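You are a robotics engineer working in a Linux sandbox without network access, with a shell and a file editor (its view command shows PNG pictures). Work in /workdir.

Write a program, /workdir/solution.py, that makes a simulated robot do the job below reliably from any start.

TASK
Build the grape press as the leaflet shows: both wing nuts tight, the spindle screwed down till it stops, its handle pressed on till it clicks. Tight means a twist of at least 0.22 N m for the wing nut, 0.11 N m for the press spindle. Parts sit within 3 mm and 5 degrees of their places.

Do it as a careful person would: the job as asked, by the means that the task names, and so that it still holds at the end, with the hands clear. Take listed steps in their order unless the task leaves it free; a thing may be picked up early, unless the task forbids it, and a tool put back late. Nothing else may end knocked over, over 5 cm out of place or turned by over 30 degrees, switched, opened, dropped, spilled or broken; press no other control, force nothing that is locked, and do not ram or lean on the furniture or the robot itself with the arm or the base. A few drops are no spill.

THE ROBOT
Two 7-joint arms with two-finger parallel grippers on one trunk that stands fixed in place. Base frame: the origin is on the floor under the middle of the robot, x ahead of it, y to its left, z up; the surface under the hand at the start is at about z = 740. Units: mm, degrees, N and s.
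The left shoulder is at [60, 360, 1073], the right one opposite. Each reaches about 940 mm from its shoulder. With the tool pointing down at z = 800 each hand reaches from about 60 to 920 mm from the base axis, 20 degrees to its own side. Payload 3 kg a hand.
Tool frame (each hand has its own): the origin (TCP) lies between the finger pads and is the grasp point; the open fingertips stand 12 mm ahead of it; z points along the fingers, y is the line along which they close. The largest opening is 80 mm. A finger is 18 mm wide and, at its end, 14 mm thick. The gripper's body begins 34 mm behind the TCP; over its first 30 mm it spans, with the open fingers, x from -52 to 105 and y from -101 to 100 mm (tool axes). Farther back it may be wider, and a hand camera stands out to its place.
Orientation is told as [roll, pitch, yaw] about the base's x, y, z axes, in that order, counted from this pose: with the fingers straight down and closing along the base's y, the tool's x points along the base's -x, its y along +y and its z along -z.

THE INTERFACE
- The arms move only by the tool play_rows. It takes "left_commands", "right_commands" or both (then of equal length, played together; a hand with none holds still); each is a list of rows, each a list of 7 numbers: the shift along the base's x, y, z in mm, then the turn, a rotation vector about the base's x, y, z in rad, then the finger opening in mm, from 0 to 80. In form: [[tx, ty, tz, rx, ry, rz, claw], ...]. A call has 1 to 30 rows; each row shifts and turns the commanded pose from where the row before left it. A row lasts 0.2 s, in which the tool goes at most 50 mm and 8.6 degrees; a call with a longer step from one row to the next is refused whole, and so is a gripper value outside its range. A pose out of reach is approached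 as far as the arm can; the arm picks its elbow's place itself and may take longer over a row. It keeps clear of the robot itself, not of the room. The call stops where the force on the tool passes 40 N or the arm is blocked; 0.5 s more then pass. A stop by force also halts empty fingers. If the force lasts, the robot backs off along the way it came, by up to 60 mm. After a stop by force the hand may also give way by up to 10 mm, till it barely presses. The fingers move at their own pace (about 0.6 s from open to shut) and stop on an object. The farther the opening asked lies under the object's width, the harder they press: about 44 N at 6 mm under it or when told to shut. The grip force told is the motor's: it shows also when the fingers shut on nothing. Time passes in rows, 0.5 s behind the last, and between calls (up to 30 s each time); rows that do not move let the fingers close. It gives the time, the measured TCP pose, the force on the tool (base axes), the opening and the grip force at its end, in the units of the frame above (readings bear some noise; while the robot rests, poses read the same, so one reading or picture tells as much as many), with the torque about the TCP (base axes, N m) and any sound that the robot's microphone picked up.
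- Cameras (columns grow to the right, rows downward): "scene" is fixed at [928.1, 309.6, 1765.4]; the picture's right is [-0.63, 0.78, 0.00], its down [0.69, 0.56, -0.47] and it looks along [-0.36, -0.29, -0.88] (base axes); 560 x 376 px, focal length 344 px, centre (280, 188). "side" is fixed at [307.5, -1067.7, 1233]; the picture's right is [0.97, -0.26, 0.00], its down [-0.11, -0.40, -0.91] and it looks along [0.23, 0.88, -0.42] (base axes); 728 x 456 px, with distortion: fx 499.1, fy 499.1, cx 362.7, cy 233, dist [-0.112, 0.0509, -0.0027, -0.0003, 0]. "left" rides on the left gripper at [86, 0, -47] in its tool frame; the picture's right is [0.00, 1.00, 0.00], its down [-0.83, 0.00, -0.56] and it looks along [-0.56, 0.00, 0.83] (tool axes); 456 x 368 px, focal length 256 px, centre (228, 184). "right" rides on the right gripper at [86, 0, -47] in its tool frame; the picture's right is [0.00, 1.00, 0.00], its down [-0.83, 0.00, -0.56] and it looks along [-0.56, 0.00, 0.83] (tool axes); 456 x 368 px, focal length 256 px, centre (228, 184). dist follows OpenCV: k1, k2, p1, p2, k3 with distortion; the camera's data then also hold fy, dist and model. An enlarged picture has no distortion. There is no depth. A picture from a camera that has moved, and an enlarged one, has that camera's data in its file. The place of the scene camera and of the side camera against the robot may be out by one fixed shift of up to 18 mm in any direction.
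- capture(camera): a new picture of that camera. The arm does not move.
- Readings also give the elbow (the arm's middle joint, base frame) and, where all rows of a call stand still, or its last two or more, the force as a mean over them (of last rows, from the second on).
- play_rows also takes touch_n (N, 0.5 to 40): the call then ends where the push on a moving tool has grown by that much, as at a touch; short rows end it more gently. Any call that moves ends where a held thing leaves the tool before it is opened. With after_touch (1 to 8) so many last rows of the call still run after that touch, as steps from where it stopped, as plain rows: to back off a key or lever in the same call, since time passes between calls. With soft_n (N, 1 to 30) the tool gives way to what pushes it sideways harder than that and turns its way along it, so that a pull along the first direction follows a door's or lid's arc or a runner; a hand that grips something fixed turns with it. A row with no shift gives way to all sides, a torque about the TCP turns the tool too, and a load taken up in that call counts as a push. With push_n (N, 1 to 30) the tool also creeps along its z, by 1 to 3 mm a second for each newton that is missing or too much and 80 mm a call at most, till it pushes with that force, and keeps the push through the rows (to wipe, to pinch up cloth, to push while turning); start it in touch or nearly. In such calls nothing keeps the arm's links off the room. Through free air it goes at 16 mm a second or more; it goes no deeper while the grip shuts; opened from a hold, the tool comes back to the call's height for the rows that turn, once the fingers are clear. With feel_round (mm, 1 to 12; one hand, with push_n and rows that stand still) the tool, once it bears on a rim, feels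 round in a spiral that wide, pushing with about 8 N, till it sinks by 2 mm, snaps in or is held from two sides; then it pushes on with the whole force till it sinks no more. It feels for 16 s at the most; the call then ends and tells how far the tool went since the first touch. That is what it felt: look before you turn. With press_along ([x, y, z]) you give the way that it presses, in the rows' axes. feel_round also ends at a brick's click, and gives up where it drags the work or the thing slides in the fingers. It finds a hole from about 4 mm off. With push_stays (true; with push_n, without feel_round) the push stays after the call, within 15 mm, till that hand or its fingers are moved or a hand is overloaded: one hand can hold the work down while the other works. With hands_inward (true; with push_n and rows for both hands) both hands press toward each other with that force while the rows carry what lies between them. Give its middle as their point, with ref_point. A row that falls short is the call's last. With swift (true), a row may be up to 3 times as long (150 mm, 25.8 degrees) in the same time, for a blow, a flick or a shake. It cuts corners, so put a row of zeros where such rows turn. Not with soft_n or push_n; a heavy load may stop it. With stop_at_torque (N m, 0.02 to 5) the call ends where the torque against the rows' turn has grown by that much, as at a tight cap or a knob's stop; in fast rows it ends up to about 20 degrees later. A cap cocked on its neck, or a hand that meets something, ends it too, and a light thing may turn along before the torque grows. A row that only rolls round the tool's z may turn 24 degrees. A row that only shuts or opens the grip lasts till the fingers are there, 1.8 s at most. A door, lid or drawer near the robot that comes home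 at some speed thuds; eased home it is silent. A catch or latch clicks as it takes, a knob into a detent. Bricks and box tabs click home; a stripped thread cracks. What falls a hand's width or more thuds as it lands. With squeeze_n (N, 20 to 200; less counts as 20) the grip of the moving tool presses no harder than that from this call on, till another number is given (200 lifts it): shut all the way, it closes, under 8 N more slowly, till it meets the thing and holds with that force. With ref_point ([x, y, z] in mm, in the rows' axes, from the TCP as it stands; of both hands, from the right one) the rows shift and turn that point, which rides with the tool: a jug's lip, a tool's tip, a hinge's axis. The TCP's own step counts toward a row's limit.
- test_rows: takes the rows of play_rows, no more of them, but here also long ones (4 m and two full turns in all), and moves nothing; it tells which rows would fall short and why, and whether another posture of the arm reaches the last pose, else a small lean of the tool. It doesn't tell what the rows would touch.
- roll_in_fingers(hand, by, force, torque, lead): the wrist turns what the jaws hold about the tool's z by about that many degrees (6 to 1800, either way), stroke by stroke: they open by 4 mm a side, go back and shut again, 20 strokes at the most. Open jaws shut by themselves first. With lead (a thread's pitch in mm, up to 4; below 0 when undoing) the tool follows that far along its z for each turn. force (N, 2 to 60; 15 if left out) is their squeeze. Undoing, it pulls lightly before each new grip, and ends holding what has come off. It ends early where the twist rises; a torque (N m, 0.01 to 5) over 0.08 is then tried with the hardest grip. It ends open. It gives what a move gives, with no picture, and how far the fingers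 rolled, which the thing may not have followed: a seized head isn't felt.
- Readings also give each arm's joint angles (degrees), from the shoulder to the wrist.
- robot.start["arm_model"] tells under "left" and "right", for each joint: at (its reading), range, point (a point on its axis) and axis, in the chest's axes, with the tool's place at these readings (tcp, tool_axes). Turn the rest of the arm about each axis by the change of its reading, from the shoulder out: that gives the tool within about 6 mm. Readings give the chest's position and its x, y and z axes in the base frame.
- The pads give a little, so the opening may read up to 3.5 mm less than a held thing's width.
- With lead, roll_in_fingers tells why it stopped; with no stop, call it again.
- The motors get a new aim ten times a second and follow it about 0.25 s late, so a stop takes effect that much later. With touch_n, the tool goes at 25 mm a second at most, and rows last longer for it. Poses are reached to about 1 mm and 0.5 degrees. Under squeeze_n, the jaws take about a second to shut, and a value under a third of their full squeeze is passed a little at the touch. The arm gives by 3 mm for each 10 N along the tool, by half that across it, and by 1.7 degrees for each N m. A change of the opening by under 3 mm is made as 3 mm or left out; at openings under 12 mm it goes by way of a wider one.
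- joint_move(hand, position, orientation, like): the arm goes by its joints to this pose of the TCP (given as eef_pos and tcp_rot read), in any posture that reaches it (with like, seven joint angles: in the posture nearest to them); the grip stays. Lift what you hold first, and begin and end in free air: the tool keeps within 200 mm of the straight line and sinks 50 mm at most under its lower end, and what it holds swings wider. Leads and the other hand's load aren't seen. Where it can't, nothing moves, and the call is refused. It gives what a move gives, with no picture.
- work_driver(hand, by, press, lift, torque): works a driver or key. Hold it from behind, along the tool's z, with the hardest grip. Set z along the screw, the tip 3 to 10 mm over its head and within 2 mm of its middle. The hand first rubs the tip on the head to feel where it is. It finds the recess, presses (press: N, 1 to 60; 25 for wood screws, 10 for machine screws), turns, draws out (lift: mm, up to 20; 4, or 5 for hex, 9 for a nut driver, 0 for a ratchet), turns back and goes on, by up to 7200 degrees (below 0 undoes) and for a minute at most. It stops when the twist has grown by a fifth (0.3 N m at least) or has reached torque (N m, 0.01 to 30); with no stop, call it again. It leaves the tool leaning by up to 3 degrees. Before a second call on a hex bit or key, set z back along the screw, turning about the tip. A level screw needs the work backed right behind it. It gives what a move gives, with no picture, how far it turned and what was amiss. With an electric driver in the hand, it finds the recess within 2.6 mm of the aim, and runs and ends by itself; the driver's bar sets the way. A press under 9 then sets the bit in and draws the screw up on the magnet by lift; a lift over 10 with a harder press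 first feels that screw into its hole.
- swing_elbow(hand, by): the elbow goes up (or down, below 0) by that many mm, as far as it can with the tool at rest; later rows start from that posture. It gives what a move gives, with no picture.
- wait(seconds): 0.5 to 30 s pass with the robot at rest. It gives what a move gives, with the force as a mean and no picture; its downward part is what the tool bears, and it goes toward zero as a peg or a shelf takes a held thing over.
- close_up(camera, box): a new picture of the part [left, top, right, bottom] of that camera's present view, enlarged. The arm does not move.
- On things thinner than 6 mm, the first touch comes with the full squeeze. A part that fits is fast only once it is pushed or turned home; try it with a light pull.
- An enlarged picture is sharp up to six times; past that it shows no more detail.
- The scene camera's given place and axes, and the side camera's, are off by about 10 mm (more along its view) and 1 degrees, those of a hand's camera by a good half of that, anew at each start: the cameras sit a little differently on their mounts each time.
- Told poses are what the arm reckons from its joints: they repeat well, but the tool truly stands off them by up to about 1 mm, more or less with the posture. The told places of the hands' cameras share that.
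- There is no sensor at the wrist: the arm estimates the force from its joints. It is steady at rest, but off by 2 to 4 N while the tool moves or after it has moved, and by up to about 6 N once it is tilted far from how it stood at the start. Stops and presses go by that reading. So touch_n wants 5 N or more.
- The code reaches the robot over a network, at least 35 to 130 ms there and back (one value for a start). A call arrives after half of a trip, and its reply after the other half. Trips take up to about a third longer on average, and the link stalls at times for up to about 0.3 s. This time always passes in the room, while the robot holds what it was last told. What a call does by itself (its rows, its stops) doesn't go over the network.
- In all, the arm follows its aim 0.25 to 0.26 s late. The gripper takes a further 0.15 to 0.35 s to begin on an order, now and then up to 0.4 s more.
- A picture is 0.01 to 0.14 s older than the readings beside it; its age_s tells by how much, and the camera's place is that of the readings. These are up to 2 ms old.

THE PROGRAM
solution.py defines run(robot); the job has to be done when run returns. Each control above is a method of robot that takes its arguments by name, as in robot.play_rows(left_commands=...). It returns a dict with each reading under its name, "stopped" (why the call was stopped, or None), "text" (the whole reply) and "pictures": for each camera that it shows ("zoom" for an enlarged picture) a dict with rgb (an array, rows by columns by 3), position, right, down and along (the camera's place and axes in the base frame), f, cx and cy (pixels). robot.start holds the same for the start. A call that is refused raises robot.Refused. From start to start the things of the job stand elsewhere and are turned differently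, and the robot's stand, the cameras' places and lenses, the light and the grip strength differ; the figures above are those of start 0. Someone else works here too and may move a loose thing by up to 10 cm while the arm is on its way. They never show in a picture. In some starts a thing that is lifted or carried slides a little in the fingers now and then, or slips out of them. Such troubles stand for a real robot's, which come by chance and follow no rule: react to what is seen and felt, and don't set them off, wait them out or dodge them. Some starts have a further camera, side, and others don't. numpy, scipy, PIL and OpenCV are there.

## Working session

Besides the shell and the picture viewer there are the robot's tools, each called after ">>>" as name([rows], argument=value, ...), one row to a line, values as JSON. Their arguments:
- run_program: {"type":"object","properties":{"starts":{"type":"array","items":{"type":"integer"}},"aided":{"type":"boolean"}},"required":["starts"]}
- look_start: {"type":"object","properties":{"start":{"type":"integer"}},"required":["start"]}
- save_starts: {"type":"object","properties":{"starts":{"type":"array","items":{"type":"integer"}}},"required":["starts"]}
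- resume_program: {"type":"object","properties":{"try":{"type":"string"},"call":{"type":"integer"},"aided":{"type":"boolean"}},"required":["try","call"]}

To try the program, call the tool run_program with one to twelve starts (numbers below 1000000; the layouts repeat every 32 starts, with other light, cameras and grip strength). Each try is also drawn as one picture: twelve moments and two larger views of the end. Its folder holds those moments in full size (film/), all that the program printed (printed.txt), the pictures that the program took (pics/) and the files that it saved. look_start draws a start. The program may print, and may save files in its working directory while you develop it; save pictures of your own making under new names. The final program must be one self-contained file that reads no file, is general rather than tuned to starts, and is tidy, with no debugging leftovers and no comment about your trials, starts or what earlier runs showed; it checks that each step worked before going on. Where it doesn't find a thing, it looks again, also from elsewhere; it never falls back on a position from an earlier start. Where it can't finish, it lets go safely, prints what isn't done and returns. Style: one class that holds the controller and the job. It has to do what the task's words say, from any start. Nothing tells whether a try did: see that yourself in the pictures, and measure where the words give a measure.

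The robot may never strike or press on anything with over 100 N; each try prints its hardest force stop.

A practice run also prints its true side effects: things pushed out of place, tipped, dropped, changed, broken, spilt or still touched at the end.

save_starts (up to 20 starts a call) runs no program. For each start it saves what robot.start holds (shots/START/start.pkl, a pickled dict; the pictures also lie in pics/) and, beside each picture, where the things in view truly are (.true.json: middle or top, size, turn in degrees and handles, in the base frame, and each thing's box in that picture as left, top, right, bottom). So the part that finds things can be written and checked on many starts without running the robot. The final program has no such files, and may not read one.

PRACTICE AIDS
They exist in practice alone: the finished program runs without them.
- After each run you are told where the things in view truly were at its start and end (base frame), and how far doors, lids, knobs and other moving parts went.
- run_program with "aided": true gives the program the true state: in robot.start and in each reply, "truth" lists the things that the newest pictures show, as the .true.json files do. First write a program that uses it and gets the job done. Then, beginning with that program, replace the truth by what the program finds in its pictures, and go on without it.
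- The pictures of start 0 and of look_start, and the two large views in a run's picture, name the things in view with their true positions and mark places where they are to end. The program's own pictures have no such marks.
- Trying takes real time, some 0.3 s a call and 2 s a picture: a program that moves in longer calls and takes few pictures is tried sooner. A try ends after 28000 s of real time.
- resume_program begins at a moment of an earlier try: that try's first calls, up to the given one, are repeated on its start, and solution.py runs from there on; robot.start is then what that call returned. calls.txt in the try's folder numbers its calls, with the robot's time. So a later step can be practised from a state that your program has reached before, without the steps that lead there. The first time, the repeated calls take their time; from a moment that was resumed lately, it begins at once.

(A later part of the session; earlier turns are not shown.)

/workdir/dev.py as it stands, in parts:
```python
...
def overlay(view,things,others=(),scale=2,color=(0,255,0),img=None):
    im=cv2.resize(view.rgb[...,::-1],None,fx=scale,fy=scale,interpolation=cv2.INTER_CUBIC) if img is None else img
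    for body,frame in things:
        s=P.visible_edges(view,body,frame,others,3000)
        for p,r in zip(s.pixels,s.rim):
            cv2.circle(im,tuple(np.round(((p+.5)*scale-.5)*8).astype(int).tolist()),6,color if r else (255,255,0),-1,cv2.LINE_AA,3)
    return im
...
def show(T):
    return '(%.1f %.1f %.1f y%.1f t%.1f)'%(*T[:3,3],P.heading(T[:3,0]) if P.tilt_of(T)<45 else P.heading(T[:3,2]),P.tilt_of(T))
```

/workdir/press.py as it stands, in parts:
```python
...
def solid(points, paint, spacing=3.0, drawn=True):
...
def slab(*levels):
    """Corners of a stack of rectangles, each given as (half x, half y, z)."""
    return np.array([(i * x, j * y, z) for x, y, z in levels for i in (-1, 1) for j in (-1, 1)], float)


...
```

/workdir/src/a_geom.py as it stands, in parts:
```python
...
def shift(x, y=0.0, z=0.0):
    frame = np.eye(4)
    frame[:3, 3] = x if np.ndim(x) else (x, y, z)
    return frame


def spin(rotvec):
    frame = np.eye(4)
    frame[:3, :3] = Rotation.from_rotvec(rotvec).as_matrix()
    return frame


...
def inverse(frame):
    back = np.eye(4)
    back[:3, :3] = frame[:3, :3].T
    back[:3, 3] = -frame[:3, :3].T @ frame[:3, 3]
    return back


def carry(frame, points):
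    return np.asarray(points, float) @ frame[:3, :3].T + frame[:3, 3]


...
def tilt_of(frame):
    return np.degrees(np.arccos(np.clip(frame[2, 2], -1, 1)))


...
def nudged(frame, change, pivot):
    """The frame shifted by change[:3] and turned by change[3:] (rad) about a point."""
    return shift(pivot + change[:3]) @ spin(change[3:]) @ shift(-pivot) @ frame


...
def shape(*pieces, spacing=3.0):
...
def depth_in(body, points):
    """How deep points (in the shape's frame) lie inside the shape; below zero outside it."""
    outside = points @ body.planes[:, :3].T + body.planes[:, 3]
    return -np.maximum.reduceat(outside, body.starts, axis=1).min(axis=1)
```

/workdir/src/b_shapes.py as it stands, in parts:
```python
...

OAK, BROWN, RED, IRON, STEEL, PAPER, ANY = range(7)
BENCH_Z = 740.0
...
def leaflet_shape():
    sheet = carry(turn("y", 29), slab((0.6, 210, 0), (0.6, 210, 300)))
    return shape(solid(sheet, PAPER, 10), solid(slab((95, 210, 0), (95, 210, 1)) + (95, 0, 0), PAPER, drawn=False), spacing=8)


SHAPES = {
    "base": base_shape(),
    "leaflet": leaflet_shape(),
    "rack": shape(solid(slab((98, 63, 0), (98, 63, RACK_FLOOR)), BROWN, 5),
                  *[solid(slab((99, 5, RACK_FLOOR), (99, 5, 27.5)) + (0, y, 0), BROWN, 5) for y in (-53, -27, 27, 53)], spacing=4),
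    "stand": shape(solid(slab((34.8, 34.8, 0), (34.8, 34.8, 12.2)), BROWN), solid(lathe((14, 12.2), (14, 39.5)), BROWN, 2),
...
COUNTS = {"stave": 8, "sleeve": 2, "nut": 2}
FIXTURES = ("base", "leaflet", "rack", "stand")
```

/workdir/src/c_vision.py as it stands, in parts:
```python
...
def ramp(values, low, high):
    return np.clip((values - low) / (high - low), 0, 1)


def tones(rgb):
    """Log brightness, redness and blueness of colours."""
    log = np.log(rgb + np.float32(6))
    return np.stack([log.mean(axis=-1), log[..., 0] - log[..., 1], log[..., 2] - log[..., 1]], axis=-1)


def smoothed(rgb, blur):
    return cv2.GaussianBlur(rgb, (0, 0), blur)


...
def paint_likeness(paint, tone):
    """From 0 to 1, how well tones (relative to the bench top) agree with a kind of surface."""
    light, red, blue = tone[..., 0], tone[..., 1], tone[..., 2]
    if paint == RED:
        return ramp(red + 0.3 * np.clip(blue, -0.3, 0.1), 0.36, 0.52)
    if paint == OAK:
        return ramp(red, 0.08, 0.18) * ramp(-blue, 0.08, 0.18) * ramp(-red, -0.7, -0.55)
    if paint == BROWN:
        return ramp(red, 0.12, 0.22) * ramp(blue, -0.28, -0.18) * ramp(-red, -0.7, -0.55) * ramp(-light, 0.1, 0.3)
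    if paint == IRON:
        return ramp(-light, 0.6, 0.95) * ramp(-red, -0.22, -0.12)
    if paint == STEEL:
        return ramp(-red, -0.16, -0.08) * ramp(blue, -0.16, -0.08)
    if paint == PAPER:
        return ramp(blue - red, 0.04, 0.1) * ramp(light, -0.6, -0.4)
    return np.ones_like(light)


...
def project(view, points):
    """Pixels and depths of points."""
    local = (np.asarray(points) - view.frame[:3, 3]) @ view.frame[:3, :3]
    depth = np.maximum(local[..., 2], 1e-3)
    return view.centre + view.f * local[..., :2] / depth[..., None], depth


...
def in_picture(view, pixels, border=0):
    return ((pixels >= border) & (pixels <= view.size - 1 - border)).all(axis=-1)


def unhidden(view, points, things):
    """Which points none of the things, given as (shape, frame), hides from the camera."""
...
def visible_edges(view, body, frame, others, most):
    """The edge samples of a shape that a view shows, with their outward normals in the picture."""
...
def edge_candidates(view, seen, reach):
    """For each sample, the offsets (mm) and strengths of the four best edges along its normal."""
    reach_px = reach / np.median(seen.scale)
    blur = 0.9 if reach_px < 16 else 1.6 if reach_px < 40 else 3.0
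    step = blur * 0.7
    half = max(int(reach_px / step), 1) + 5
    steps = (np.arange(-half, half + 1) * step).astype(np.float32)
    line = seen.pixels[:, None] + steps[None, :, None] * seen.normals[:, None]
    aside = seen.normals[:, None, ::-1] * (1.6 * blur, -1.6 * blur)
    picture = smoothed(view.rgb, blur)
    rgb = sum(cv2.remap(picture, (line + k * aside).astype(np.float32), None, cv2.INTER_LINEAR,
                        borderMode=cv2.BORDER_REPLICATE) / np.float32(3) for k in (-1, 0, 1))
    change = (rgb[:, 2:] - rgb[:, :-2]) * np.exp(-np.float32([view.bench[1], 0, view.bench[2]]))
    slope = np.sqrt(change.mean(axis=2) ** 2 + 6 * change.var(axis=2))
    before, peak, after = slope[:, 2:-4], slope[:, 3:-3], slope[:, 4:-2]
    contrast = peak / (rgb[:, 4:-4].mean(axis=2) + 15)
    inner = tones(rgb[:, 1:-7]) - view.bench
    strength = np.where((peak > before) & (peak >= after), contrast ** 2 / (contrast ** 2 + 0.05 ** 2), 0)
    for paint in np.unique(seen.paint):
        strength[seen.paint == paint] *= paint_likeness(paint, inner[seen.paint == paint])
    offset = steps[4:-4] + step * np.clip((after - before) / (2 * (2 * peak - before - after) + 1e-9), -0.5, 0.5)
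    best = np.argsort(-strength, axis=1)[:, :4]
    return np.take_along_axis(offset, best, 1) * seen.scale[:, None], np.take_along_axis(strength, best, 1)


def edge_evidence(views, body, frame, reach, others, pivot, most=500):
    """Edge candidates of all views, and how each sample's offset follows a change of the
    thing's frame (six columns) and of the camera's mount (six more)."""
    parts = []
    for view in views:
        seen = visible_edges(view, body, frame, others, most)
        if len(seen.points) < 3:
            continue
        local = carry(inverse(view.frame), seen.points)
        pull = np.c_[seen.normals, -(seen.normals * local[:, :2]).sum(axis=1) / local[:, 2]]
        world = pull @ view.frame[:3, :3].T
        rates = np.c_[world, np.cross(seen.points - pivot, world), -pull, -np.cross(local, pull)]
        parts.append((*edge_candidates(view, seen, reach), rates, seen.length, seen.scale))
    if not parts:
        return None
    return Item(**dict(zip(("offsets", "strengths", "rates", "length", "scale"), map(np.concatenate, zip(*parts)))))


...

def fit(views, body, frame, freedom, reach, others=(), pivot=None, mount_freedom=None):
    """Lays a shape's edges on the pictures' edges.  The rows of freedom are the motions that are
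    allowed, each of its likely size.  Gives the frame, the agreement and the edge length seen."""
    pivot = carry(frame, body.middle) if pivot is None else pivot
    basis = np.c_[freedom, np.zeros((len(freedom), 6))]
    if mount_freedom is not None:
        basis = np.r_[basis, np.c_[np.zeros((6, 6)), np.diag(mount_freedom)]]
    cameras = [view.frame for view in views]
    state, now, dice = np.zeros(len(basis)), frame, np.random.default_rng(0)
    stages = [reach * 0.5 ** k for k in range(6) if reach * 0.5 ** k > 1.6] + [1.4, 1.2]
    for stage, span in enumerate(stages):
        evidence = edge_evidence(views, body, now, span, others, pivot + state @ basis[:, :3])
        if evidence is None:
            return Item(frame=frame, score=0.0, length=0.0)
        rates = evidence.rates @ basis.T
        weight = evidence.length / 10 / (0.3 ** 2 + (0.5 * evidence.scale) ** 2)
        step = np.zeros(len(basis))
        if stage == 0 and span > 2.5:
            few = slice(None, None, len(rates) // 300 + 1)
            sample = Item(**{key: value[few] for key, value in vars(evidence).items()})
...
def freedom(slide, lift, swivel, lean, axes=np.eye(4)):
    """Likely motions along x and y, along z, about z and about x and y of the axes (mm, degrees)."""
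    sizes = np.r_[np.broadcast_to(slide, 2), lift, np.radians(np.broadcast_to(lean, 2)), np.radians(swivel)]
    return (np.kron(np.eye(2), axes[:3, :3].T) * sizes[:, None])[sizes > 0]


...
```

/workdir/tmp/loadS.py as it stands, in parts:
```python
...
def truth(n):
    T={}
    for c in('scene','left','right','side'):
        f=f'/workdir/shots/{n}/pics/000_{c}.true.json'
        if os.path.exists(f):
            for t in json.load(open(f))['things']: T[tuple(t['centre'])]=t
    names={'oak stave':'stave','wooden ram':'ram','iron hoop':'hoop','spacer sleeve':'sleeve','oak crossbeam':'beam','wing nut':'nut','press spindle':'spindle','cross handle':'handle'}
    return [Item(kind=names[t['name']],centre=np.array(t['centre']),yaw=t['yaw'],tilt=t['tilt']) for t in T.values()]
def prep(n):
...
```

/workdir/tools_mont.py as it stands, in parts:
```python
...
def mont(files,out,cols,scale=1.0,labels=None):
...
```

View /workdir/tmp/m.png

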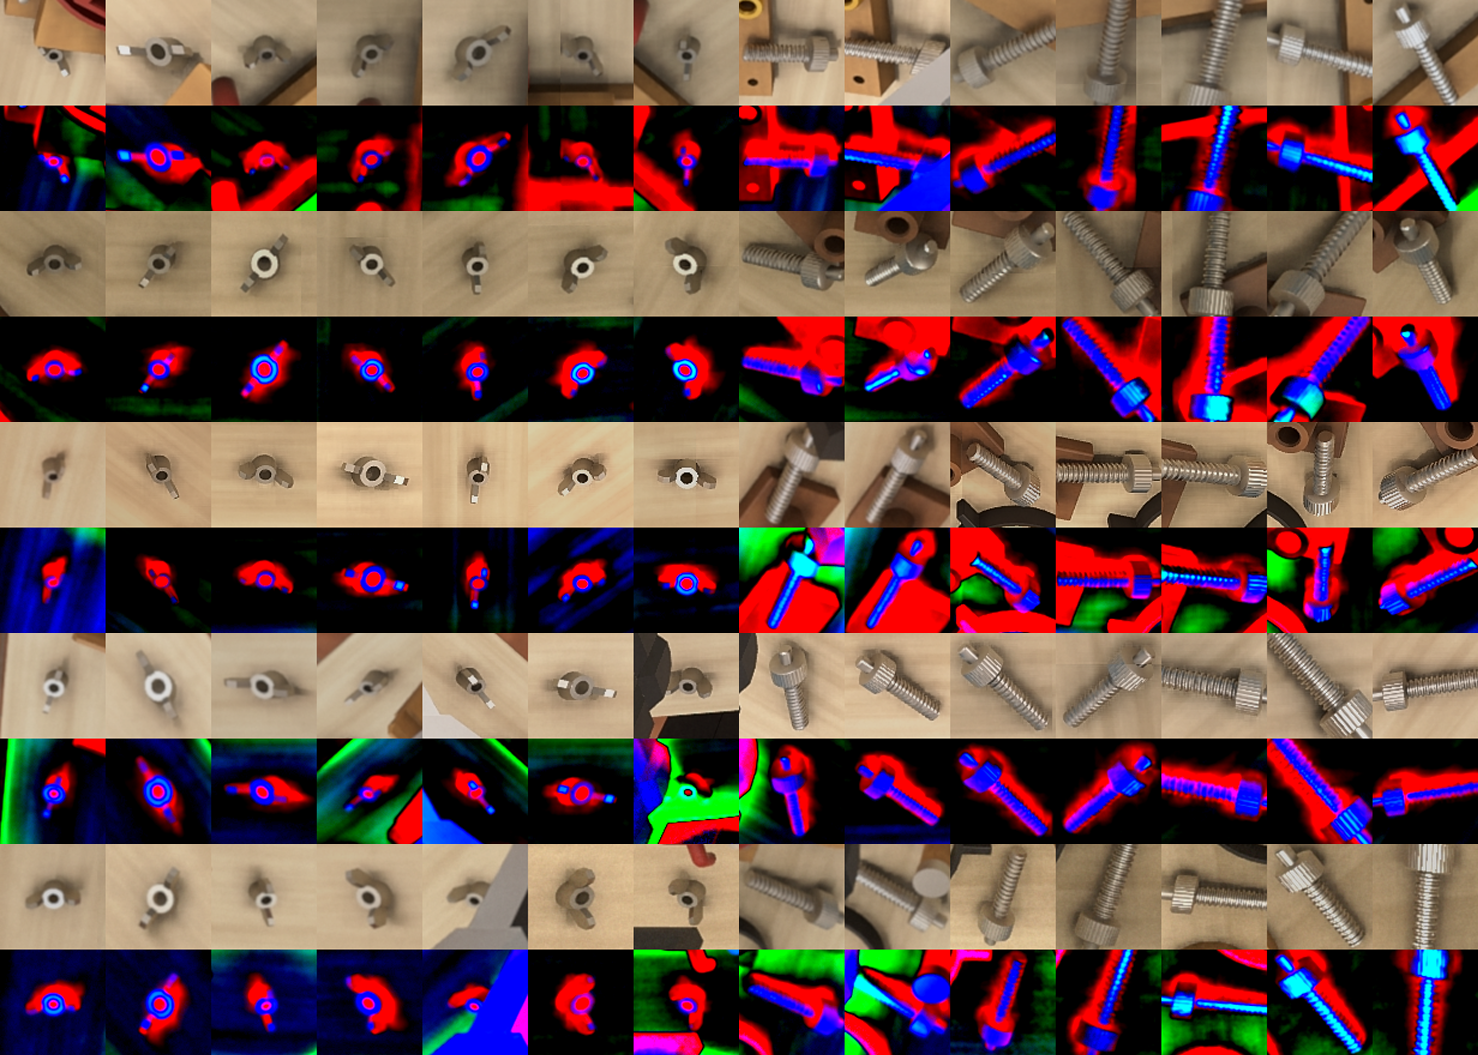

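```bash
cd /workdir; python - <<'E'
s=open('src/c_vision.py').read()
s=s.replace("""    picture = smoothed(view.rgb, blur)
    rgb = sum(cv2.remap(picture, (line + k * aside).astype(np.float32), None, cv2.INTER_LINEAR,
""","""    low = np.clip(line.min(axis=(0, 1)) - 5 * blur, 0, view.size - 1).astype(int)
    high = (line.max(axis=(0, 1)) + 5 * blur).astype(int) + 2
    picture = smoothed(view.rgb[low[1]:high[1], low[0]:high[0]], blur)
    rgb = sum(cv2.remap(picture, (line - low + k * aside).astype(np.float32), None, cv2.INTER_LINEAR,
""")
s=s.replace("""    return np.ones_like(light)
""","""    if paint == BENCH:
        return ramp(-np.hypot(red, blue), -0.14, -0.08) * ramp(light, -0.8, -0.6)
    return np.ones_like(light)
""")
open('src/c_vision.py','w').write(s)
s=open('src/b_shapes.py').read()
s=s.replace("OAK, BROWN, RED, IRON, STEEL, PAPER, ANY = range(7)","PAPER, BROWN, IRON, OAK, RED, STEEL, BENCH, ANY = range(8)")
open('src/b_shapes.py','w').write(s)
E
cat > src/d_detect.py <<'E'


# Finding things.  For each kind of surface the views vote on a grid of cells; shapes are then
# searched for in the grid and proven by their edges.


def paint_map(view, paint, things):
    """At low resolution, how much each pixel looks like the paint (0 to 255), and up to which
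    height over the bench known things fill it (255 where the pixel tells nothing)."""
    scale = min(1.0, 260 / view.f)
    tone = tones(smoothed(cv2.resize(view.rgb, None, fx=scale, fy=scale, interpolation=cv2.INTER_AREA), 0.6)) - view.bench
    like = paint_likeness(paint, tone)
    if paint == STEEL:
        dark = cv2.morphologyEx(tone[..., 0].copy(), cv2.MORPH_BLACKHAT, np.ones((19, 19)))
        like *= np.maximum(ramp(dark, 0.15, 0.3), ramp(tone[..., 2] - tone[..., 1], 0.07, 0.13))
    ceiling = np.zeros(like.shape, np.uint8)
    outlines = []
    for body, frame in [*things, *view.screens]:
        for piece in body.solids:
            corners = carry(frame, piece.corners)
            pixels, depth = project(view, corners)
            alike = piece.paint in (paint, ANY, PAPER) or paint == STEEL and piece.paint == IRON
            if depth.min() > 5:
                outlines.append((255 if alike else min(int(corners[:, 2].max() - BENCH_Z) + 3, 254), pixels))
    for height, pixels in sorted(outlines, key=lambda entry: entry[0]):
        hull = cv2.convexHull(np.round((pixels + 0.5) * scale - 0.5).astype(np.int32))
        cv2.fillConvexPoly(ceiling, hull, height)
        cv2.polylines(ceiling, [hull], True, height, 3)
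    return np.dstack([np.uint8(255 * like * (ceiling < 255)), ceiling]), scale


def paint_grid(views, paint, things, low, high, pitch):
    """For the cells of a box, the share of the views in which they look like the paint."""
    size = np.maximum(np.ceil((np.subtract(high, low)) / pitch), 1).astype(int)
    origin = np.add(low, pitch / 2)
    votes, voters = np.zeros((2, *size[::-1]), np.uint16)
    for view in views:
        picture, scale = paint_map(view, paint, things)
        lens = np.eye(3)
        lens[:2] = np.c_[np.eye(2) * view.f, view.centre + 0.5] * scale - [(0, 0, 0.5)] * 2
        to_pixels = lens @ (inverse(view.frame) @ shift(origin) @ np.diag([pitch, pitch, pitch, 1]))[:3]
        for level in range(size[2]):
            plane = np.c_[to_pixels[:, :2], to_pixels[:, 3] + level * to_pixels[:, 2]]
            like, ceiling = cv2.split(cv2.warpPerspective(picture, plane, size[:2], borderValue=(0, 255),
                                                          flags=cv2.INTER_NEAREST | cv2.WARP_INVERSE_MAP))
            votes[level] += like
            voters[level] += cv2.max(like, cv2.compare(ceiling, min(origin[2] + level * pitch - BENCH_Z, 254), cv2.CMP_LE))
    return Item(cells=votes / (voters + np.float32(255)), origin=origin, pitch=pitch)


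def grid_values(grid, points):
    cells = (points - grid.origin) / grid.pitch
    return ndimage.map_coordinates(grid.cells, np.moveaxis(cells, -1, 0)[::-1], order=1, mode="grid-constant")


def bench_outline(views, base):
    """The corners of the bench top that the base stands on."""
    low = base[:3, 3] - (500, 800, 3)
    grid = paint_grid(views, BENCH, [], low, low + (1100, 1600, 6), 6)
    labels, _ = ndimage.label(ndimage.binary_opening(grid.cells[0] > 0.35, iterations=3))
    cells = np.argwhere(labels == np.bincount(labels[labels > 0]).argmax())[:, ::-1]
    return cv2.convexHull(np.float32(grid.origin[:2] + cells * grid.pitch))


def inside_by(outline_, points):
    """How far points lie inside an outline on the bench."""
    planes = ConvexHull(outline_[:, 0]).equations
    return -(np.asarray(points)[..., :2] @ planes[:, :2].T + planes[:, 2]).max(axis=-1)


@cache
def probes_of(kind):
    """Points in a shape and in a shell round it, and the frames in which it can rest on a level."""
    body, dice = SHAPES[kind], np.random.default_rng(0)
    width = np.clip(body.radius / 6, 7, 30)
    points = dice.uniform(body.corners.min(0) - width, body.corners.max(0) + width, (12000, 3))
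    depth = np.concatenate([depth_in(body, part) for part in np.split(points, 12)])
    inner, shell = points[depth > 0], points[(depth > -width) & (depth < -0.4 * width)]
    planes = np.unique(np.round(ConvexHull(body.corners).equations, 4) + 0.0, axis=0)
    heights = -(planes[:, :3] @ inner.mean(0) + planes[:, 3])
    feet = inner.mean(0) + planes[:, :3] * heights[:, None]
    rests = {}
    for plane in planes[(feet @ planes[:, :3].T + planes[:, 3]).max(axis=1) < 0.03]:
        rest = shift(0, 0, -plane[3]) @ spin(Rotation.align_vectors([(0, 0, -1)], [plane[:3]])[0].as_rotvec())
        rests.setdefault((round(tilt_of(rest) / 8), round(np.ptp(carry(rest, body.corners)[:, 2]) / 2)), rest)
    return Item(inner=inner[:70], shell=shell[:90], rests=np.array([np.eye(4)] if kind in FIXTURES else list(rests.values())))


def search_grid(grid, kind, seed, resting):
    """The frame of a shape through the seed that best fills the grid, resting on the bench or anyhow."""
    body, probes, dice = SHAPES[kind], probes_of(kind), np.random.default_rng(1)
    count = 1500
    if resting:
        rests = probes.rests[dice.integers(len(probes.rests), size=count)]
        turns = Rotation.from_euler("z", dice.uniform(0, 2 * np.pi, count)) * Rotation.from_matrix(rests[:, :3, :3])
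    else:
        turns = Rotation.from_quat(dice.normal(size=(count, 4)))
    places = seed - turns.apply(probes.inner[dice.integers(len(probes.inner), size=count)] - body.middle)
    if resting:
        places[:, 2] = BENCH_Z + carry(np.eye(4), rests[:, :3, :3] @ body.middle + rests[:, :3, 3])[:, 2]
    points = np.vstack([probes.inner, probes.shell]) - body.middle
    weights = np.r_[np.full(len(probes.inner), 1 / len(probes.inner)), np.full(len(probes.shell), -0.7 / len(probes.shell))]
    loose = np.array([(1, 1, 0, 0, 0, 1), (1, 1, 1, 1, 1, 1)][not resting])
    for spread in (1.0, 0.7, 0.5, 0.3, 0.2, 0.1, 0):
        spots = points @ turns.as_matrix().transpose(0, 2, 1) + places[:, None]
        sunk = np.maximum(BENCH_Z - spots[:, :len(probes.inner), 2].min(axis=1), 0)
        scores = grid_values(grid, spots) @ weights - 0.02 * sunk
        best = np.repeat(np.argsort(-scores)[:int(4 + 30 * spread)], 16)
        change = spread * loose * dice.normal(size=(len(best), 6)) * (np.arange(len(best)) % 16 > 0)[:, None]
        places, turns = places[best] + 1.6 * grid.pitch * change[:, :3], Rotation.from_rotvec(0.25 * change[:, 3:]) * turns[best]
    return shift(places[0]) @ spin(turns[0].as_rotvec()) @ shift(-body.middle), scores.max()


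def best_views(views, point, count):
    """The views that show a point most finely."""
    def fineness(view):
        pixel, depth = project(view, point)
        return view.f / depth * (in_picture(view, pixel, 10) and unhidden(view, point[None], view.screens)[0])
    return [view for view in sorted(views, key=fineness, reverse=True)[:count] if fineness(view) > 0]


def placed(things, but=None):
    return [(SHAPES[thing.kind], thing.frame) for thing in things if thing is not but]


def middle_of(thing):
    return carry(thing.frame, SHAPES[thing.kind].middle)


def prove(views, kind, frame, resting, reach, others):
    """Fits a guess to the edges of the views."""
    body = SHAPES[kind]
    views = best_views(views, carry(frame, body.middle), 8)
    swivel = np.clip(35 * reach / body.radius, 1, 14)
    found = fit(views, body, frame, freedom(reach / 2, reach / 2 * (not resting), swivel, swivel * (not resting)), reach, others)
    score = found.score * min(1.0, found.length / body.radius / 8)
    return Item(kind=kind, frame=found.frame, resting=resting, score=score, merit=score + 0.04 * resting)


def guesses_at(grid, kinds, seed):
    """Likely frames of the kinds through the seed; a shape with nearly like ends is tried both ways."""
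    guesses = [(kind, resting, *search_grid(grid, kind, seed, resting))
               for kind in kinds for resting in ((True,) if kind in FIXTURES else (True, False))]
    least = max(0.15, 0.7 * max(score for *_, score in guesses))
    for kind, resting, frame, score in guesses:
        if score >= least:
            yield kind, frame, resting
            if kind == "stave":
                yield kind, frame @ nudged(np.eye(4), np.radians([0, 0, 0, 0, 180, 0]), SHAPES[kind].middle), resting


def find_things(views, wanted, known, bench, low, high, log=None):
    """Looks for the wanted kinds (a list, with repeats) in a box that holds the known things too."""
    found, wanted = [], list(wanted)
    for paint in sorted({SHAPES[kind].solids[0].paint for kind in wanted}):
        pitch, top = (10, low[2] + 270) if paint == PAPER else (3, high[2])
        grid = paint_grid(views, paint, placed(known + found), low, (high[0], high[1], top), pitch)
        x, y = np.meshgrid(*[grid.origin[k] + pitch * np.arange(grid.cells.shape[2 - k]) for k in (0, 1)])
        grid.cells *= inside_by(bench, np.dstack([x, y])) > (-150 if paint == PAPER else 0)
        seeds = ndimage.gaussian_filter(grid.cells, 1.0, mode="constant")
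        misses = 0
        while misses < 10 and seeds.max() > 0.2:
            kinds = sorted({kind for kind in wanted if SHAPES[kind].solids[0].paint == paint})
            if not kinds:
                break
            seed = grid.origin + pitch * np.array(np.unravel_index(seeds.argmax(), seeds.shape)[::-1])
            proofs = [prove(views, *guess, 2.2 * pitch, placed(known + found)) for guess in guesses_at(grid, kinds, seed)]
            best = max(proofs, key=lambda proof: proof.merit, default=None)
            if log: log(paint, seed, seeds.max(), proofs)
            cells = np.argwhere(np.maximum(seeds, grid.cells) > 0.15)
            points = grid.origin + pitch * cells[:, ::-1]
            spent = np.linalg.norm(points - seed, axis=1) < 5 * pitch
            if best and best.score > PROOF:
                found.append(best)
                wanted.remove(best.kind)
                near = np.flatnonzero(np.linalg.norm(points - middle_of(best), axis=1) < SHAPES[best.kind].radius + 15)
                depth = depth_in(SHAPES[best.kind], carry(inverse(best.frame), points[near]))
                grid.cells[tuple(cells[near[depth > -4]].T)] = 0
                spent[near[depth > -9]] = True
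            else:
                misses += 1
            seeds[tuple(cells[spent].T)] = 0
    return found
E
sed -i '1i from functools import cache' src/a_geom.py
sed -i 's/^def paint_map/PROOF = 0.3\n\n\ndef paint_map/' src/d_detect.py
cat > tmp/det.py <<'E'
from loadS import *
ALL=[k for k in SHAPES if k!='base' for _ in range(COUNTS.get(k,1))]
verbose='-v' in sys.argv
def log(paint,seed,val,proofs): print('  ',paint,seed.round(),'%.2f'%val,' '.join('%s%s:%.2f'%(p.kind,'' if p.resting else '*',p.score) for p in proofs))
for n in [int(a) for a in sys.argv[1:] if a[0]!='-']:
    V,base=prep(n); T=truth(n); t=time.time()
    B=base['left']; known=[Item(kind='base',frame=B)]
    bench=bench_outline(V,B); b=bench[:,0]
    low=np.r_[b.min(0),BENCH_Z]; high=np.r_[b.max(0),BENCH_Z+108]
    F=find_things(V,ALL,known,bench,low,high,log if verbose else None)
    pickle.dump((F,bench),open(f'/workdir/data/found{n}.pkl','wb'))
    s=''; left=list(ALL)
    for f in F:
        left.remove(f.kind); c=[x for x in T if x.kind==f.kind]
        if not c: s+=' %s:%.2f'%(f.kind,f.score); continue
        m=middle_of(f); x=min(c,key=lambda x:np.linalg.norm(x.centre-m)); e=np.linalg.norm(x.centre-m); dt=abs(min(tilt_of(f.frame),180-tilt_of(f.frame))-x.tilt)
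        if e>2.2 or dt>4 or f.score<.42 or not f.resting: s+=' [%s%s %.2f e%.1f t%d/%d]'%(f.kind,'' if f.resting else '*',f.score,e,tilt_of(f.frame),x.tilt)
    print(n,'%.0fs'%(time.time()-t),(b.min(0)-B[:2,3]).round(),(b.max(0)-B[:2,3]).round(),s,'MISSING %s'%left if left else '',flush=True)
E
cd tmp; OMP_NUM_THREADS=1 python det.py -v 0
```

```text
Traceback (most recent call last):
  File "/workdir/tmp/det.py", line 10, in <module>
    F=find_things(V,ALL,known,bench,low,high,log if verbose else None)
  File "/workdir/press.py", line 635, in find_things
    grid = paint_grid(views, paint, placed(known + found), low, (high[0], high[1], top), pitch)
  File "/workdir/press.py", line 525, in paint_grid
    voters[level] += cv2.max(like, cv2.compare(ceiling, min(origin[2] + level * pitch - BENCH_Z, 254), cv2.CMP_LE))
                                   ~~~~~~~~~~~^^^^^^^^^^^^^^^^^^^^^^^^^^^^^^^^^^^^^^^^^^^^^^^^^^^^^^^^^^^^^^^^^^^^
cv2.error: OpenCV(4.12.0) :-1: error: (-5:Bad argument) in function 'compare'
> Overload resolution failed:
>  - src2 is not a numpy array, neither a scalar
>  - Expected Ptr<cv::UMat> for argument 'src2'
```

```bash
cd /workdir; sed -i 's/cv2.compare(ceiling, min(origin\[2\] + level \* pitch - BENCH_Z, 254), cv2.CMP_LE))/cv2.inRange(ceiling, 0, max(int(origin[2] + level * pitch - BENCH_Z), 0)))/' src/d_detect.py; python - <<'E'
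s=open('/workdir/src/d_detect.py').read()
s=s.replace("""            votes[level] += like
            voters[level] += cv2.max(like, cv2.inRange(ceiling, 0, max(int(origin[2] + level * pitch - BENCH_Z), 0)))
""","""            height = int(np.clip(origin[2] + level * pitch - BENCH_Z, 0, 254))
            votes[level] += like
            voters[level] += cv2.max(like, cv2.inRange(ceiling, 0, height))
""")
open('/workdir/src/d_detect.py','w').write(s)
E
cd tmp; OMP_NUM_THREADS=1 python det.py -v 0
```

```text
   0 [872. 140. 775.] 0.92 leaflet:0.07
   0 [902. 170. 805.] 0.91 leaflet:0.04
   0 [862. 270. 785.] 0.90 leaflet:0.04
   0 [912.   0. 805.] 0.89 leaflet:0.04
   0 [862. 140. 825.] 0.89 leaflet:0.05
   0 [882. -10. 765.] 0.88 leaflet:0.04
   0 [912.  80. 835.] 0.87 leaflet:0.00
   0 [942. 160. 775.] 0.86 leaflet:0.04
   0 [862. 280. 835.] 0.86 leaflet:0.04
   0 [902. 300. 765.] 0.85 leaflet:0.04
   1 [ 585. -148.  766.] 0.94 rack:0.05 stand:0.04
   1 [ 588. -160.  774.] 0.94 rack:0.05 stand:0.04
   1 [ 588. -142.  750.] 0.93 rack:0.05 stand:0.04
   1 [ 579. -133.  766.] 0.93 rack:0.05 stand:0.04
   1 [ 573. -103.  762.] 0.93 rack:0.06 stand:0.01
   1 [ 567. -115.  780.] 0.93 rack:0.05 stand:0.03
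   1 [ 582. -145.  780.] 0.93 rack:0.06 stand:0.04
   1 [ 597. -160.  762.] 0.93 rack:0.05 stand:0.04
   1 [ 588. -157.  750.] 0.93 rack:0.05 stand:0.04
   1 [ 624. -160.  750.] 0.92 rack:0.05 stand:0.04
   2 [ 783. -181.  748.] 0.92 hoop:0.74 hoop*:0.68
   3 [771. 101. 766.] 0.95 stave:0.63 stave:0.35 stave*:0.40 stave*:0.64
   3 [480.  23. 756.] 0.95 stave:0.64 stave:0.36 stave*:0.42 stave*:0.64
   3 [771. 185. 750.] 0.95 ram:0.59 ram*:0.61 stave:0.12 stave:0.14 stave*:0.14 stave*:0.12
   3 [702.  89. 754.] 0.95 stave:0.59 stave:0.32 stave*:0.59 stave*:0.36
   3 [420.  17. 750.] 0.93 stave:0.57 stave:0.31 stave*:0.37 stave*:0.58
   3 [450. 119. 762.] 0.93 stave:0.63 stave:0.37 stave*:0.63 stave*:0.45
   3 [729. 272. 772.] 0.92 stave:0.63 stave:0.32 stave*:0.49 stave*:0.63
   3 [495. 317. 762.] 0.91 stave:0.64 stave:0.39 stave*:0.65 stave*:0.41
   3 [723. 173. 762.] 0.91 stave:0.07 stave:0.07 stave*:0.05 stave*:0.05
   3 [567. 332. 772.] 0.90 stave:0.65 stave:0.36 stave*:0.42 stave*:0.67
   3 [768. 176. 762.] 0.89 beam:0.03 beam*:0.05
   3 [753. 158. 762.] 0.88 beam:0.03 beam*:0.05
   3 [750. 200. 762.] 0.87 beam:0.02 beam*:0.03
   3 [732. 164. 772.] 0.86 beam*:0.05
   3 [ 438. -283.  756.] 0.85 beam:0.56 beam*:0.19
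   4 [777. -16. 756.] 0.95 sleeve:0.50 sleeve*:0.51
   4 [ 654. -244.  774.] 0.87 handle*:0.10 sleeve:0.43 sleeve*:0.44
   4 [ 654. -610.  748.] 0.81 handle:0.65 handle*:0.56
   5 [ 477. -145.  748.] 0.95 nut:0.25 nut*:0.25
   5 [927. -16. 750.] 0.94 nut:0.08 nut*:0.12 spindle:0.13 spindle*:0.10
   5 [942. -13. 750.] 0.93 nut:0.08 nut*:0.10 spindle:0.12 spindle*:0.09
   5 [930. -16. 766.] 0.93 nut:0.08 nut*:0.14 spindle:0.11 spindle*:0.09
   5 [ 513. -370.  760.] 0.93 nut:0.24 nut*:0.24 spindle:0.27 spindle*:0.27
   5 [921. -16. 778.] 0.93 nut:0.09 nut*:0.10 spindle:0.12 spindle*:0.10
   5 [963. -10. 756.] 0.93 nut:0.09 nut*:0.11 spindle:0.14 spindle*:0.15
   5 [945. -13. 766.] 0.92 nut:0.09 nut*:0.11 spindle:0.12 spindle*:0.11
   5 [921.  -4. 768.] 0.92 nut:0.09 nut*:0.12 spindle:0.13 spindle*:0.10
   5 [936. -16. 780.] 0.92 nut:0.08 nut*:0.08 spindle:0.11 spindle*:0.11
0 36s [-239. -605.] [571. 691.]  handle:0.65 MISSING ['leaflet', 'rack', 'stand', 'nut', 'nut', 'spindle']
```

```bash
cd /workdir; cat > tmp/t3.py <<'E'
from loadS import *
V,base=prep(0); T=truth(0)
def crop(v,things,half,out=190,others=()):
    c,d=project(v,carry(things[0][1],things[0][0].middle)); r=half*v.f/d; k=out/2/r
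    A=np.array([[k,0,out/2-k*c[0]],[0,k,out/2-k*c[1]]])
    im=cv2.warpAffine(v.rgb[...,::-1],A,(out,out),flags=cv2.INTER_CUBIC)
    for b,f in things:
        s=visible_edges(v,b,f,others,3000)
        for p in s.pixels: cv2.circle(im,tuple(np.round((A@[*p,1])*8).astype(int).tolist()),4,(0,255,0),-1,cv2.LINE_AA,3)
    return im
if __name__=='__main__':
  ims=[]
  B=base['left']; known=[Item(kind='base',frame=B)]
  F,bench=pickle.load(open('/workdir/data/found0.pkl','rb'))
  for t in [t for t in T if t.kind in('nut','spindle')]:
    g=paint_grid(V,STEEL,placed(known+F),np.r_[t.centre[:2]-70,740],np.r_[t.centre[:2]+70,820],3)
    for rest in (True,False):
        fr,sc=search_grid(g,t.kind,t.centre,rest); p=prove(V,t.kind,fr,rest,6.6,placed(known+F))
        print(t.kind,t.centre,t.yaw,rest,show(fr),'%.2f'%sc,show(p.frame),middle_of(p).round(1),'%.2f'%p.score)
    ims+=[crop(v,[(SHAPES[t.kind],p.frame)],SHAPES[t.kind].radius*1.2) for v in best_views(V,t.centre,8)]
  low=np.r_[bench[:,0].min(0),740]; high=np.r_[bench[:,0].max(0),1010]
  g=paint_grid(V,PAPER,placed(known),low,high,10)
  fr,sc=search_grid(g,'leaflet',np.array([872,140,775.]),True); p=prove(V,'leaflet',fr,True,22,[]); print(show(fr),sc,show(p.frame),p.score)
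  ims+=[cv2.resize(overlay(v,[(SHAPES['leaflet'],p.frame)],scale=1),(190,154),interpolation=cv2.INTER_AREA) for v in best_views(V,middle_of(p),8)]
  ims+=[cv2.resize(np.uint8(255*np.dstack([g.cells[k].T[::-1,::-1]]*3)),(190,125)) for k in range(0,24,3)]
  mont(ims,'/workdir/tmp/m.png',8,1)
E
cd tmp; OMP_NUM_THREADS=1 python t3.py
```

```text
nut [ 476. -146.  750.] -31.0 True (478.3 -152.5 752.6 y79.7 t121.2) 0.71 (477.3 -151.4 752.6 y80.1 t121.2) [ 478.9 -142.5  747.2] 0.23
nut [ 476. -146.  750.] -31.0 False (483.5 -143.7 748.5 y-157.3 t96.0) 0.73 (483.0 -144.1 748.3 y-163.7 t95.8) [ 472.9 -147.1  747.3] 0.25
nut [ 602. -250.  750.] 140.0 True (602.4 -256.5 752.6 y70.0 t121.2) 0.69 (602.1 -254.2 752.6 y67.4 t121.2) [ 605.6 -245.9  747.2] 0.25
nut [ 602. -250.  750.] 140.0 False (604.0 -252.1 740.9 y138.4 t12.5) 0.68 (601.3 -249.7 739.8 y140.5 t0.3) [ 601.3 -249.6  750.4] 0.64
spindle [ 492. -366.  760.] -56.0 True (467.9 -296.8 746.6 y-88.4 t83.4) 0.56 (467.4 -293.1 746.6 y-90.1 t83.4) [ 467.3 -335.8  751.6] 0.17
spindle [ 492. -366.  760.] -56.0 False (457.6 -387.0 742.7 y20.8 t82.1) 0.57 (452.4 -381.0 742.3 y13.7 t81.7) [ 493.8 -370.9  748.6] 0.22
(988.0 125.2 740.0 y101.1 t0.0) 0.26432974658999087 (1002.3 134.6 740.0 y105.2 t0.0) 0.05179052485264461
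```

View /workdir/tmp/m.png

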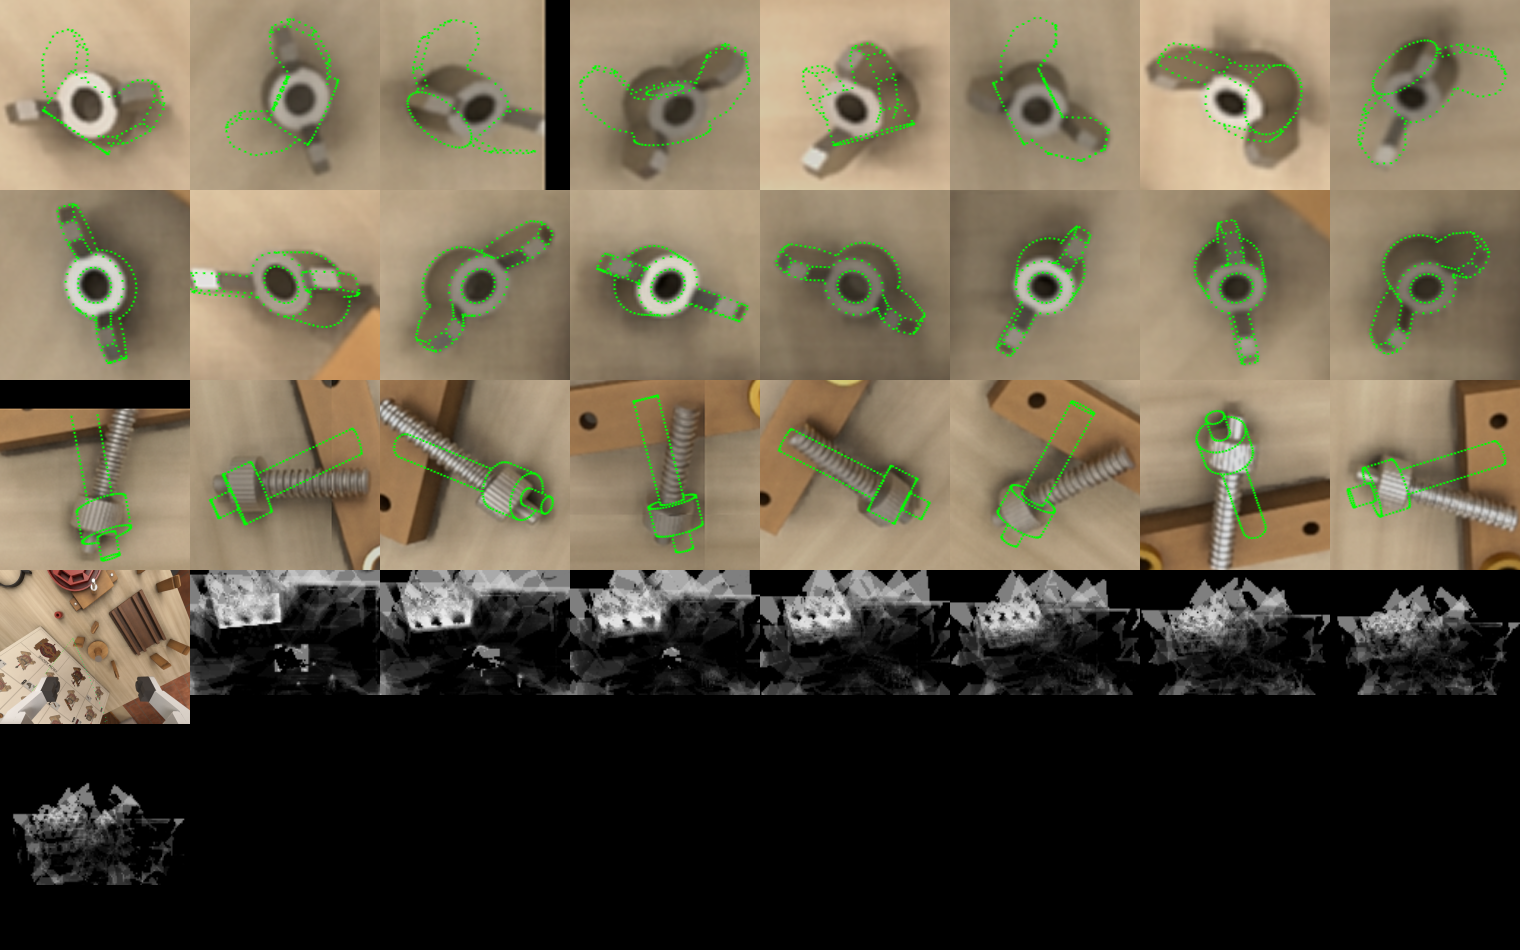

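```bash
cd /workdir; python - <<'E'
s=open('src/b_shapes.py').read()
s=s.replace("""    return shape(solid(sheet, PAPER, 10), solid(slab((95, 210, 0), (95, 210, 1)) + (95, 0, 0), PAPER, drawn=False), spacing=8)""",
"""    behind = [(x, y, z) for x, z in ((2, 0), (190, 0), (147, 261)) for y in (-209, 209)]
    return shape(solid(sheet, PAPER, 10), solid(behind, PAPER, drawn=False), spacing=8)""")
s=s.replace("PAPER, BROWN, IRON, OAK, RED, STEEL, BENCH, ANY","PAPER, OAK, RED, IRON, BROWN, STEEL, BENCH, ANY")
open('src/b_shapes.py','w').write(s)
s=open('src/d_detect.py').read()
s=s.replace("like *= np.maximum(ramp(dark, 0.15, 0.3), ramp(tone[..., 2] - tone[..., 1], 0.07, 0.13))",
"like *= np.maximum(0.4 * ramp(dark, 0.2, 0.4), ramp(tone[..., 2] - tone[..., 1], 0.05, 0.11))")
s=s.replace("alike = piece.paint in (paint, ANY, PAPER) or paint == STEEL and piece.paint == IRON","alike = piece.paint in (paint, ANY, PAPER) or paint == BROWN or (paint, piece.paint) == (STEEL, IRON)")
i=s.index('def search_grid'); j=s.index('def placed(')
s=s[:i]+'''def search_grid(grid, kind, seed, rest):
    """Up to three unlike frames of a shape through the seed that fill the grid well, with their scores.
    With a rest, the shape lies so on the bench; without, anyhow."""
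    body, probes, dice = SHAPES[kind], probes_of(kind), np.random.default_rng(1)
    if rest is None:
        turns = Rotation.from_quat(dice.normal(size=(1200, 4)))
    else:
        turns = Rotation.from_euler("z", dice.uniform(0, 2 * np.pi, 400)) * Rotation.from_matrix(rest[:3, :3])
    places = seed - turns.apply(probes.inner[dice.integers(len(probes.inner), size=len(turns))] - body.middle)
    if rest is not None:
        places[:, 2] = BENCH_Z + carry(rest, body.middle)[2]
    points = np.vstack([probes.inner, probes.shell]) - body.middle
    weights = np.r_[np.full(len(probes.inner), 1 / len(probes.inner)), np.full(len(probes.shell), -0.7 / len(probes.shell))]

    def score():
        spots = points @ turns.as_matrix().transpose(0, 2, 1) + places[:, None]
        return grid_values(grid, spots) @ weights - 0.03 * np.maximum(BENCH_Z - spots[:, :len(probes.inner), 2].min(axis=1), 0)

    best = np.argsort(-score())[:16 if rest is None else 6]
    for spread in (1.0, 0.8, 0.6, 0.4, 0.3, 0.2, 0.1):
        change = spread * dice.normal(size=(len(best), 14, 6)) * (1 if rest is None else (1, 1, 0, 0, 0, 1))
        change[:, 0] = 0
        change, parents = change.reshape(-1, 6), np.repeat(best, 14)
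        places, turns = places[parents] + 1.6 * grid.pitch * change[:, :3], Rotation.from_rotvec(0.25 * change[:, 3:]) * turns[parents]
        scores = score()
        best = scores.reshape(-1, 14).argmax(axis=1) + 14 * np.arange(len(best))
    results = []
    for k in sorted(best, key=lambda k: -scores[k]):
        frame = shift(places[k]) @ spin(turns[k].as_rotvec()) @ shift(-body.middle)
        if all(depth_in(body, carry(inverse(other) @ frame, probes.inner)).min() < -1.3 * grid.pitch for other, _ in results):
            results.append((frame, scores[k]))
    return results[:3]


def best_views(views, points, count):
    """The views that show some points most finely."""
    def fineness(view):
        pixels, depths = project(view, points)
        return np.mean(view.f / depths * (in_picture(view, pixels) & unhidden(view, points, view.screens)))
    ranks = [fineness(view) for view in views]
    return [views[k] for k in np.argsort(ranks)[::-1][:count] if ranks[k] > 0]


'''+s[j:]
i=s.index('def prove'); j=s.index('def find_things')
s=s[:i]+'''def prove(views, thing, reach, others, most=500):
    """The thing fitted to the edges of the views, with a score for how well they bear it out."""
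    body, free = SHAPES[thing.kind], not thing.resting
    swivel = np.clip(35 * reach / body.radius, 1, 14)
    found = fit(views, body, thing.frame, freedom(reach / 2, reach / 2 * free, swivel, swivel * free), reach, others, most=most)
    return Item(kind=thing.kind, frame=found.frame, resting=thing.resting, score=found.score * min(1.0, found.length / body.radius / 6))


def merit(thing):
    return thing.score + 0.04 * thing.resting


def guesses_at(grid, kinds, seed):
    """Likely things through the seed, best first; a stave's ends are so alike that it is tried both ways."""
    guesses = [Item(kind=kind, frame=frame, resting=rest is not None, score=score) for kind in kinds
               for rest in [*probes_of(kind).rests, *[None] * (kind not in FIXTURES)]
               for frame, score in search_grid(grid, kind, seed, rest)]
    guesses.sort(key=lambda guess: -merit(guess) - 0.1 * (tilt_of(guess.frame) < 1))
    guesses = [guess for guess in guesses if guess.score > max(0.12, 0.6 * guesses[0].score)][:10]
    flip = nudged(np.eye(4), np.radians([0, 0, 0, 0, 180, 0]), SHAPES["stave"].middle)
    return guesses + [Item(**{**vars(guess), "frame": guess.frame @ flip}) for guess in guesses if guess.kind == "stave"]


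def identify(views, grid, kinds, seed, others):
    """The thing that explains a seed of the grid best, or None."""
    proofs = []
    for guess in guesses_at(grid, kinds, seed):
        near = best_views(views, carry(guess.frame, probes_of(guess.kind).inner[:12]), 8)
        proofs.append((prove(near[::2], guess, 2.2 * grid.pitch, others, 120), near))
        if len(proofs) > 3 and max(proof.score for proof, _ in proofs) < 0.1:
            break
    proofs.sort(key=lambda entry: -merit(entry[0]))
    proofs = [prove(near, proof, 4, others) for proof, near in proofs[:3] if proof.score > 0.6 * PROOF]
    return max((proof for proof in proofs if proof.score > PROOF), key=merit, default=None)


'''+s[j:]
i=s.index('        seeds = ndimage'); 
s=s[:i]+'''        cells = np.argwhere(grid.cells > 0.05)
        points = grid.origin + pitch * cells[:, ::-1]
        for thing in known + found:
            grid.cells[tuple(cells[near_to(thing, points, 2)].T)] = 0
        seeds = ndimage.gaussian_filter(grid.cells, 1.0, mode="constant")[tuple(cells.T)]
        misses = 0
        while misses < 8 and seeds.max(initial=0) > 0.2:
            kinds = sorted({kind for kind in wanted if SHAPES[kind].solids[0].paint == paint})
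            if not kinds:
                break
            seed = points[seeds.argmax()]
            thing = identify(views, grid, kinds, seed, placed(known + found))
            if log: log(paint, seed, seeds.max(), [thing] if thing else [])
            seeds[np.linalg.norm(points - seed, axis=1) < 7 * pitch] = 0
            if thing:
                found.append(thing)
                wanted.remove(thing.kind)
                grid.cells[tuple(cells[near_to(thing, points, 4)].T)] = 0
                seeds[near_to(thing, points, 14)] = 0
            else:
                misses += 1
    return found
'''
s=s.replace('''def prove(''','''def near_to(thing, points, margin):
    """Which points lie in a thing or within a margin of it."""
    body, local = SHAPES[thing.kind], carry(inverse(thing.frame), points)
    near = ((local > body.corners.min(0) - margin) & (local < body.corners.max(0) + margin)).all(axis=1)
    for part in np.array_split(np.flatnonzero(near), near.sum() // 4000 + 1):
        near[part] = depth_in(body, local[part]) > -margin
    return near


def prove(''')
open('src/d_detect.py','w').write(s)
s=open('src/c_vision.py').read()
s=s.replace("others=(), pivot=None, mount_freedom=None):","others=(), pivot=None, mount_freedom=None, most=500):").replace("pivot + state @ basis[:, :3])","pivot + state @ basis[:, :3], most)").replace("others, pivot, most=500):","others, pivot, most):")
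open('src/c_vision.py','w').write(s)
E
cd tmp; OMP_NUM_THREADS=1 python -m cProfile -s tottime det.py -v 0 | cut -c1-150 | head -64
```

```text
   0 [872. 140. 775.] 0.92 
   0 [862. 270. 785.] 0.90 
   0 [912.   0. 805.] 0.89 
   0 [902. 180. 825.] 0.88 
   0 [912.  80. 835.] 0.87 
   0 [942. 160. 765.] 0.85 
   0 [852. 130. 845.] 0.84 
   0 [872. 360. 805.] 0.84 
   1 [771. 101. 766.] 0.95 stave:0.64
   1 [480.  23. 756.] 0.95 stave:0.64
   1 [771. 185. 750.] 0.95 ram:0.59
   1 [702.  89. 754.] 0.95 stave:0.60
   1 [420.  17. 750.] 0.93 stave:0.59
   1 [450. 119. 762.] 0.93 stave:0.63
   1 [729. 272. 772.] 0.92 stave:0.65
   1 [495. 317. 762.] 0.91 stave:0.64
   1 [567. 332. 772.] 0.90 stave:0.65
   1 [720. 173. 768.] 0.89 
   1 [ 438. -283.  756.] 0.85 beam:0.56
   2 [777. -16. 756.] 0.95 sleeve:0.50
   2 [ 654. -244.  774.] 0.87 sleeve:0.45
   2 [ 654. -610.  748.] 0.81 handle:0.65
   3 [ 783. -181.  748.] 0.92 hoop:0.71
   4 [882.  35. 778.] 0.90 
   4 [864. 203. 772.] 0.89 
   4 [543. 506. 762.] 0.88 
   4 [555. 503. 798.] 0.87 
   4 [567. 506. 762.] 0.87 
   4 [522. 506. 766.] 0.87 
   4 [555. 515. 748.] 0.87 
   4 [537. 503. 784.] 0.87 
   5 [924. -16. 750.] 0.95 
   5 [873.   2. 762.] 0.95 
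   5 [861. 101. 756.] 0.94 
   5 [867.  38. 760.] 0.94 
   5 [897. -19. 762.] 0.94 
   5 [945. -13. 750.] 0.94 
   5 [921.  -7. 772.] 0.94 
   5 [864.  71. 760.] 0.94 
0 51s [-239. -605.] [571. 691.]  handle:0.65 MISSING ['leaflet', 'rack', 'stand', 'nut', 'nut', 'spindle']
         18280005 function calls (18263728 primitive calls) in 52.779 seconds

   Ordered by: internal time

   ncalls  tottime  percall  cumtime  percall filename:lineno(function)
   488923   10.254    0.000   10.254    0.000 {method 'reduce' of 'numpy.ufunc' objects}
     2040    4.222    0.002    4.222    0.002 {built-in method scipy.ndimage._nd_image.geometric_transform}
   186168    2.271    0.000    2.324    0.000 press.py:36(carry)
     6240    2.035    0.000    2.035    0.000 {warpPerspective}
     1097    1.959    0.002    4.980    0.005 press.py:410(agreement)
     8004    1.910    0.000   10.666    0.001 press.py:365(edge_candidates)
   130873    1.832    0.000    6.129    0.000 numeric.py:1556(cross)
   794485    1.557    0.000    2.427    0.000 numeric.py:1420(normalize_axis_tuple)
       85    1.441    0.017    5.157    0.061 press.py:620(near_to)
     8214    1.287    0.000    1.287    0.000 {GaussianBlur}
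   172025    1.261    0.000    2.182    0.000 _linalg.py:2623(norm)
     8108    1.099    0.000   11.382    0.001 press.py:341(visible_edges)
    32016    1.089    0.000    1.743    0.000 press.py:377(<genexpr>)
    15769    1.047    0.000    1.525    0.000 press.py:150(hidden_by)
   394861    1.038    0.000    3.924    0.000 numeric.py:1482(moveaxis)
    17318    0.867    0.000    9.997    0.001 press.py:327(unhidden)
     2040    0.748    0.000    5.612    0.003 press.py:583(score)
      366    0.705    0.002   30.513    0.083 press.py:417(fit)
        1    0.682    0.682   51.124   51.124 press.py:665(find_things)
```

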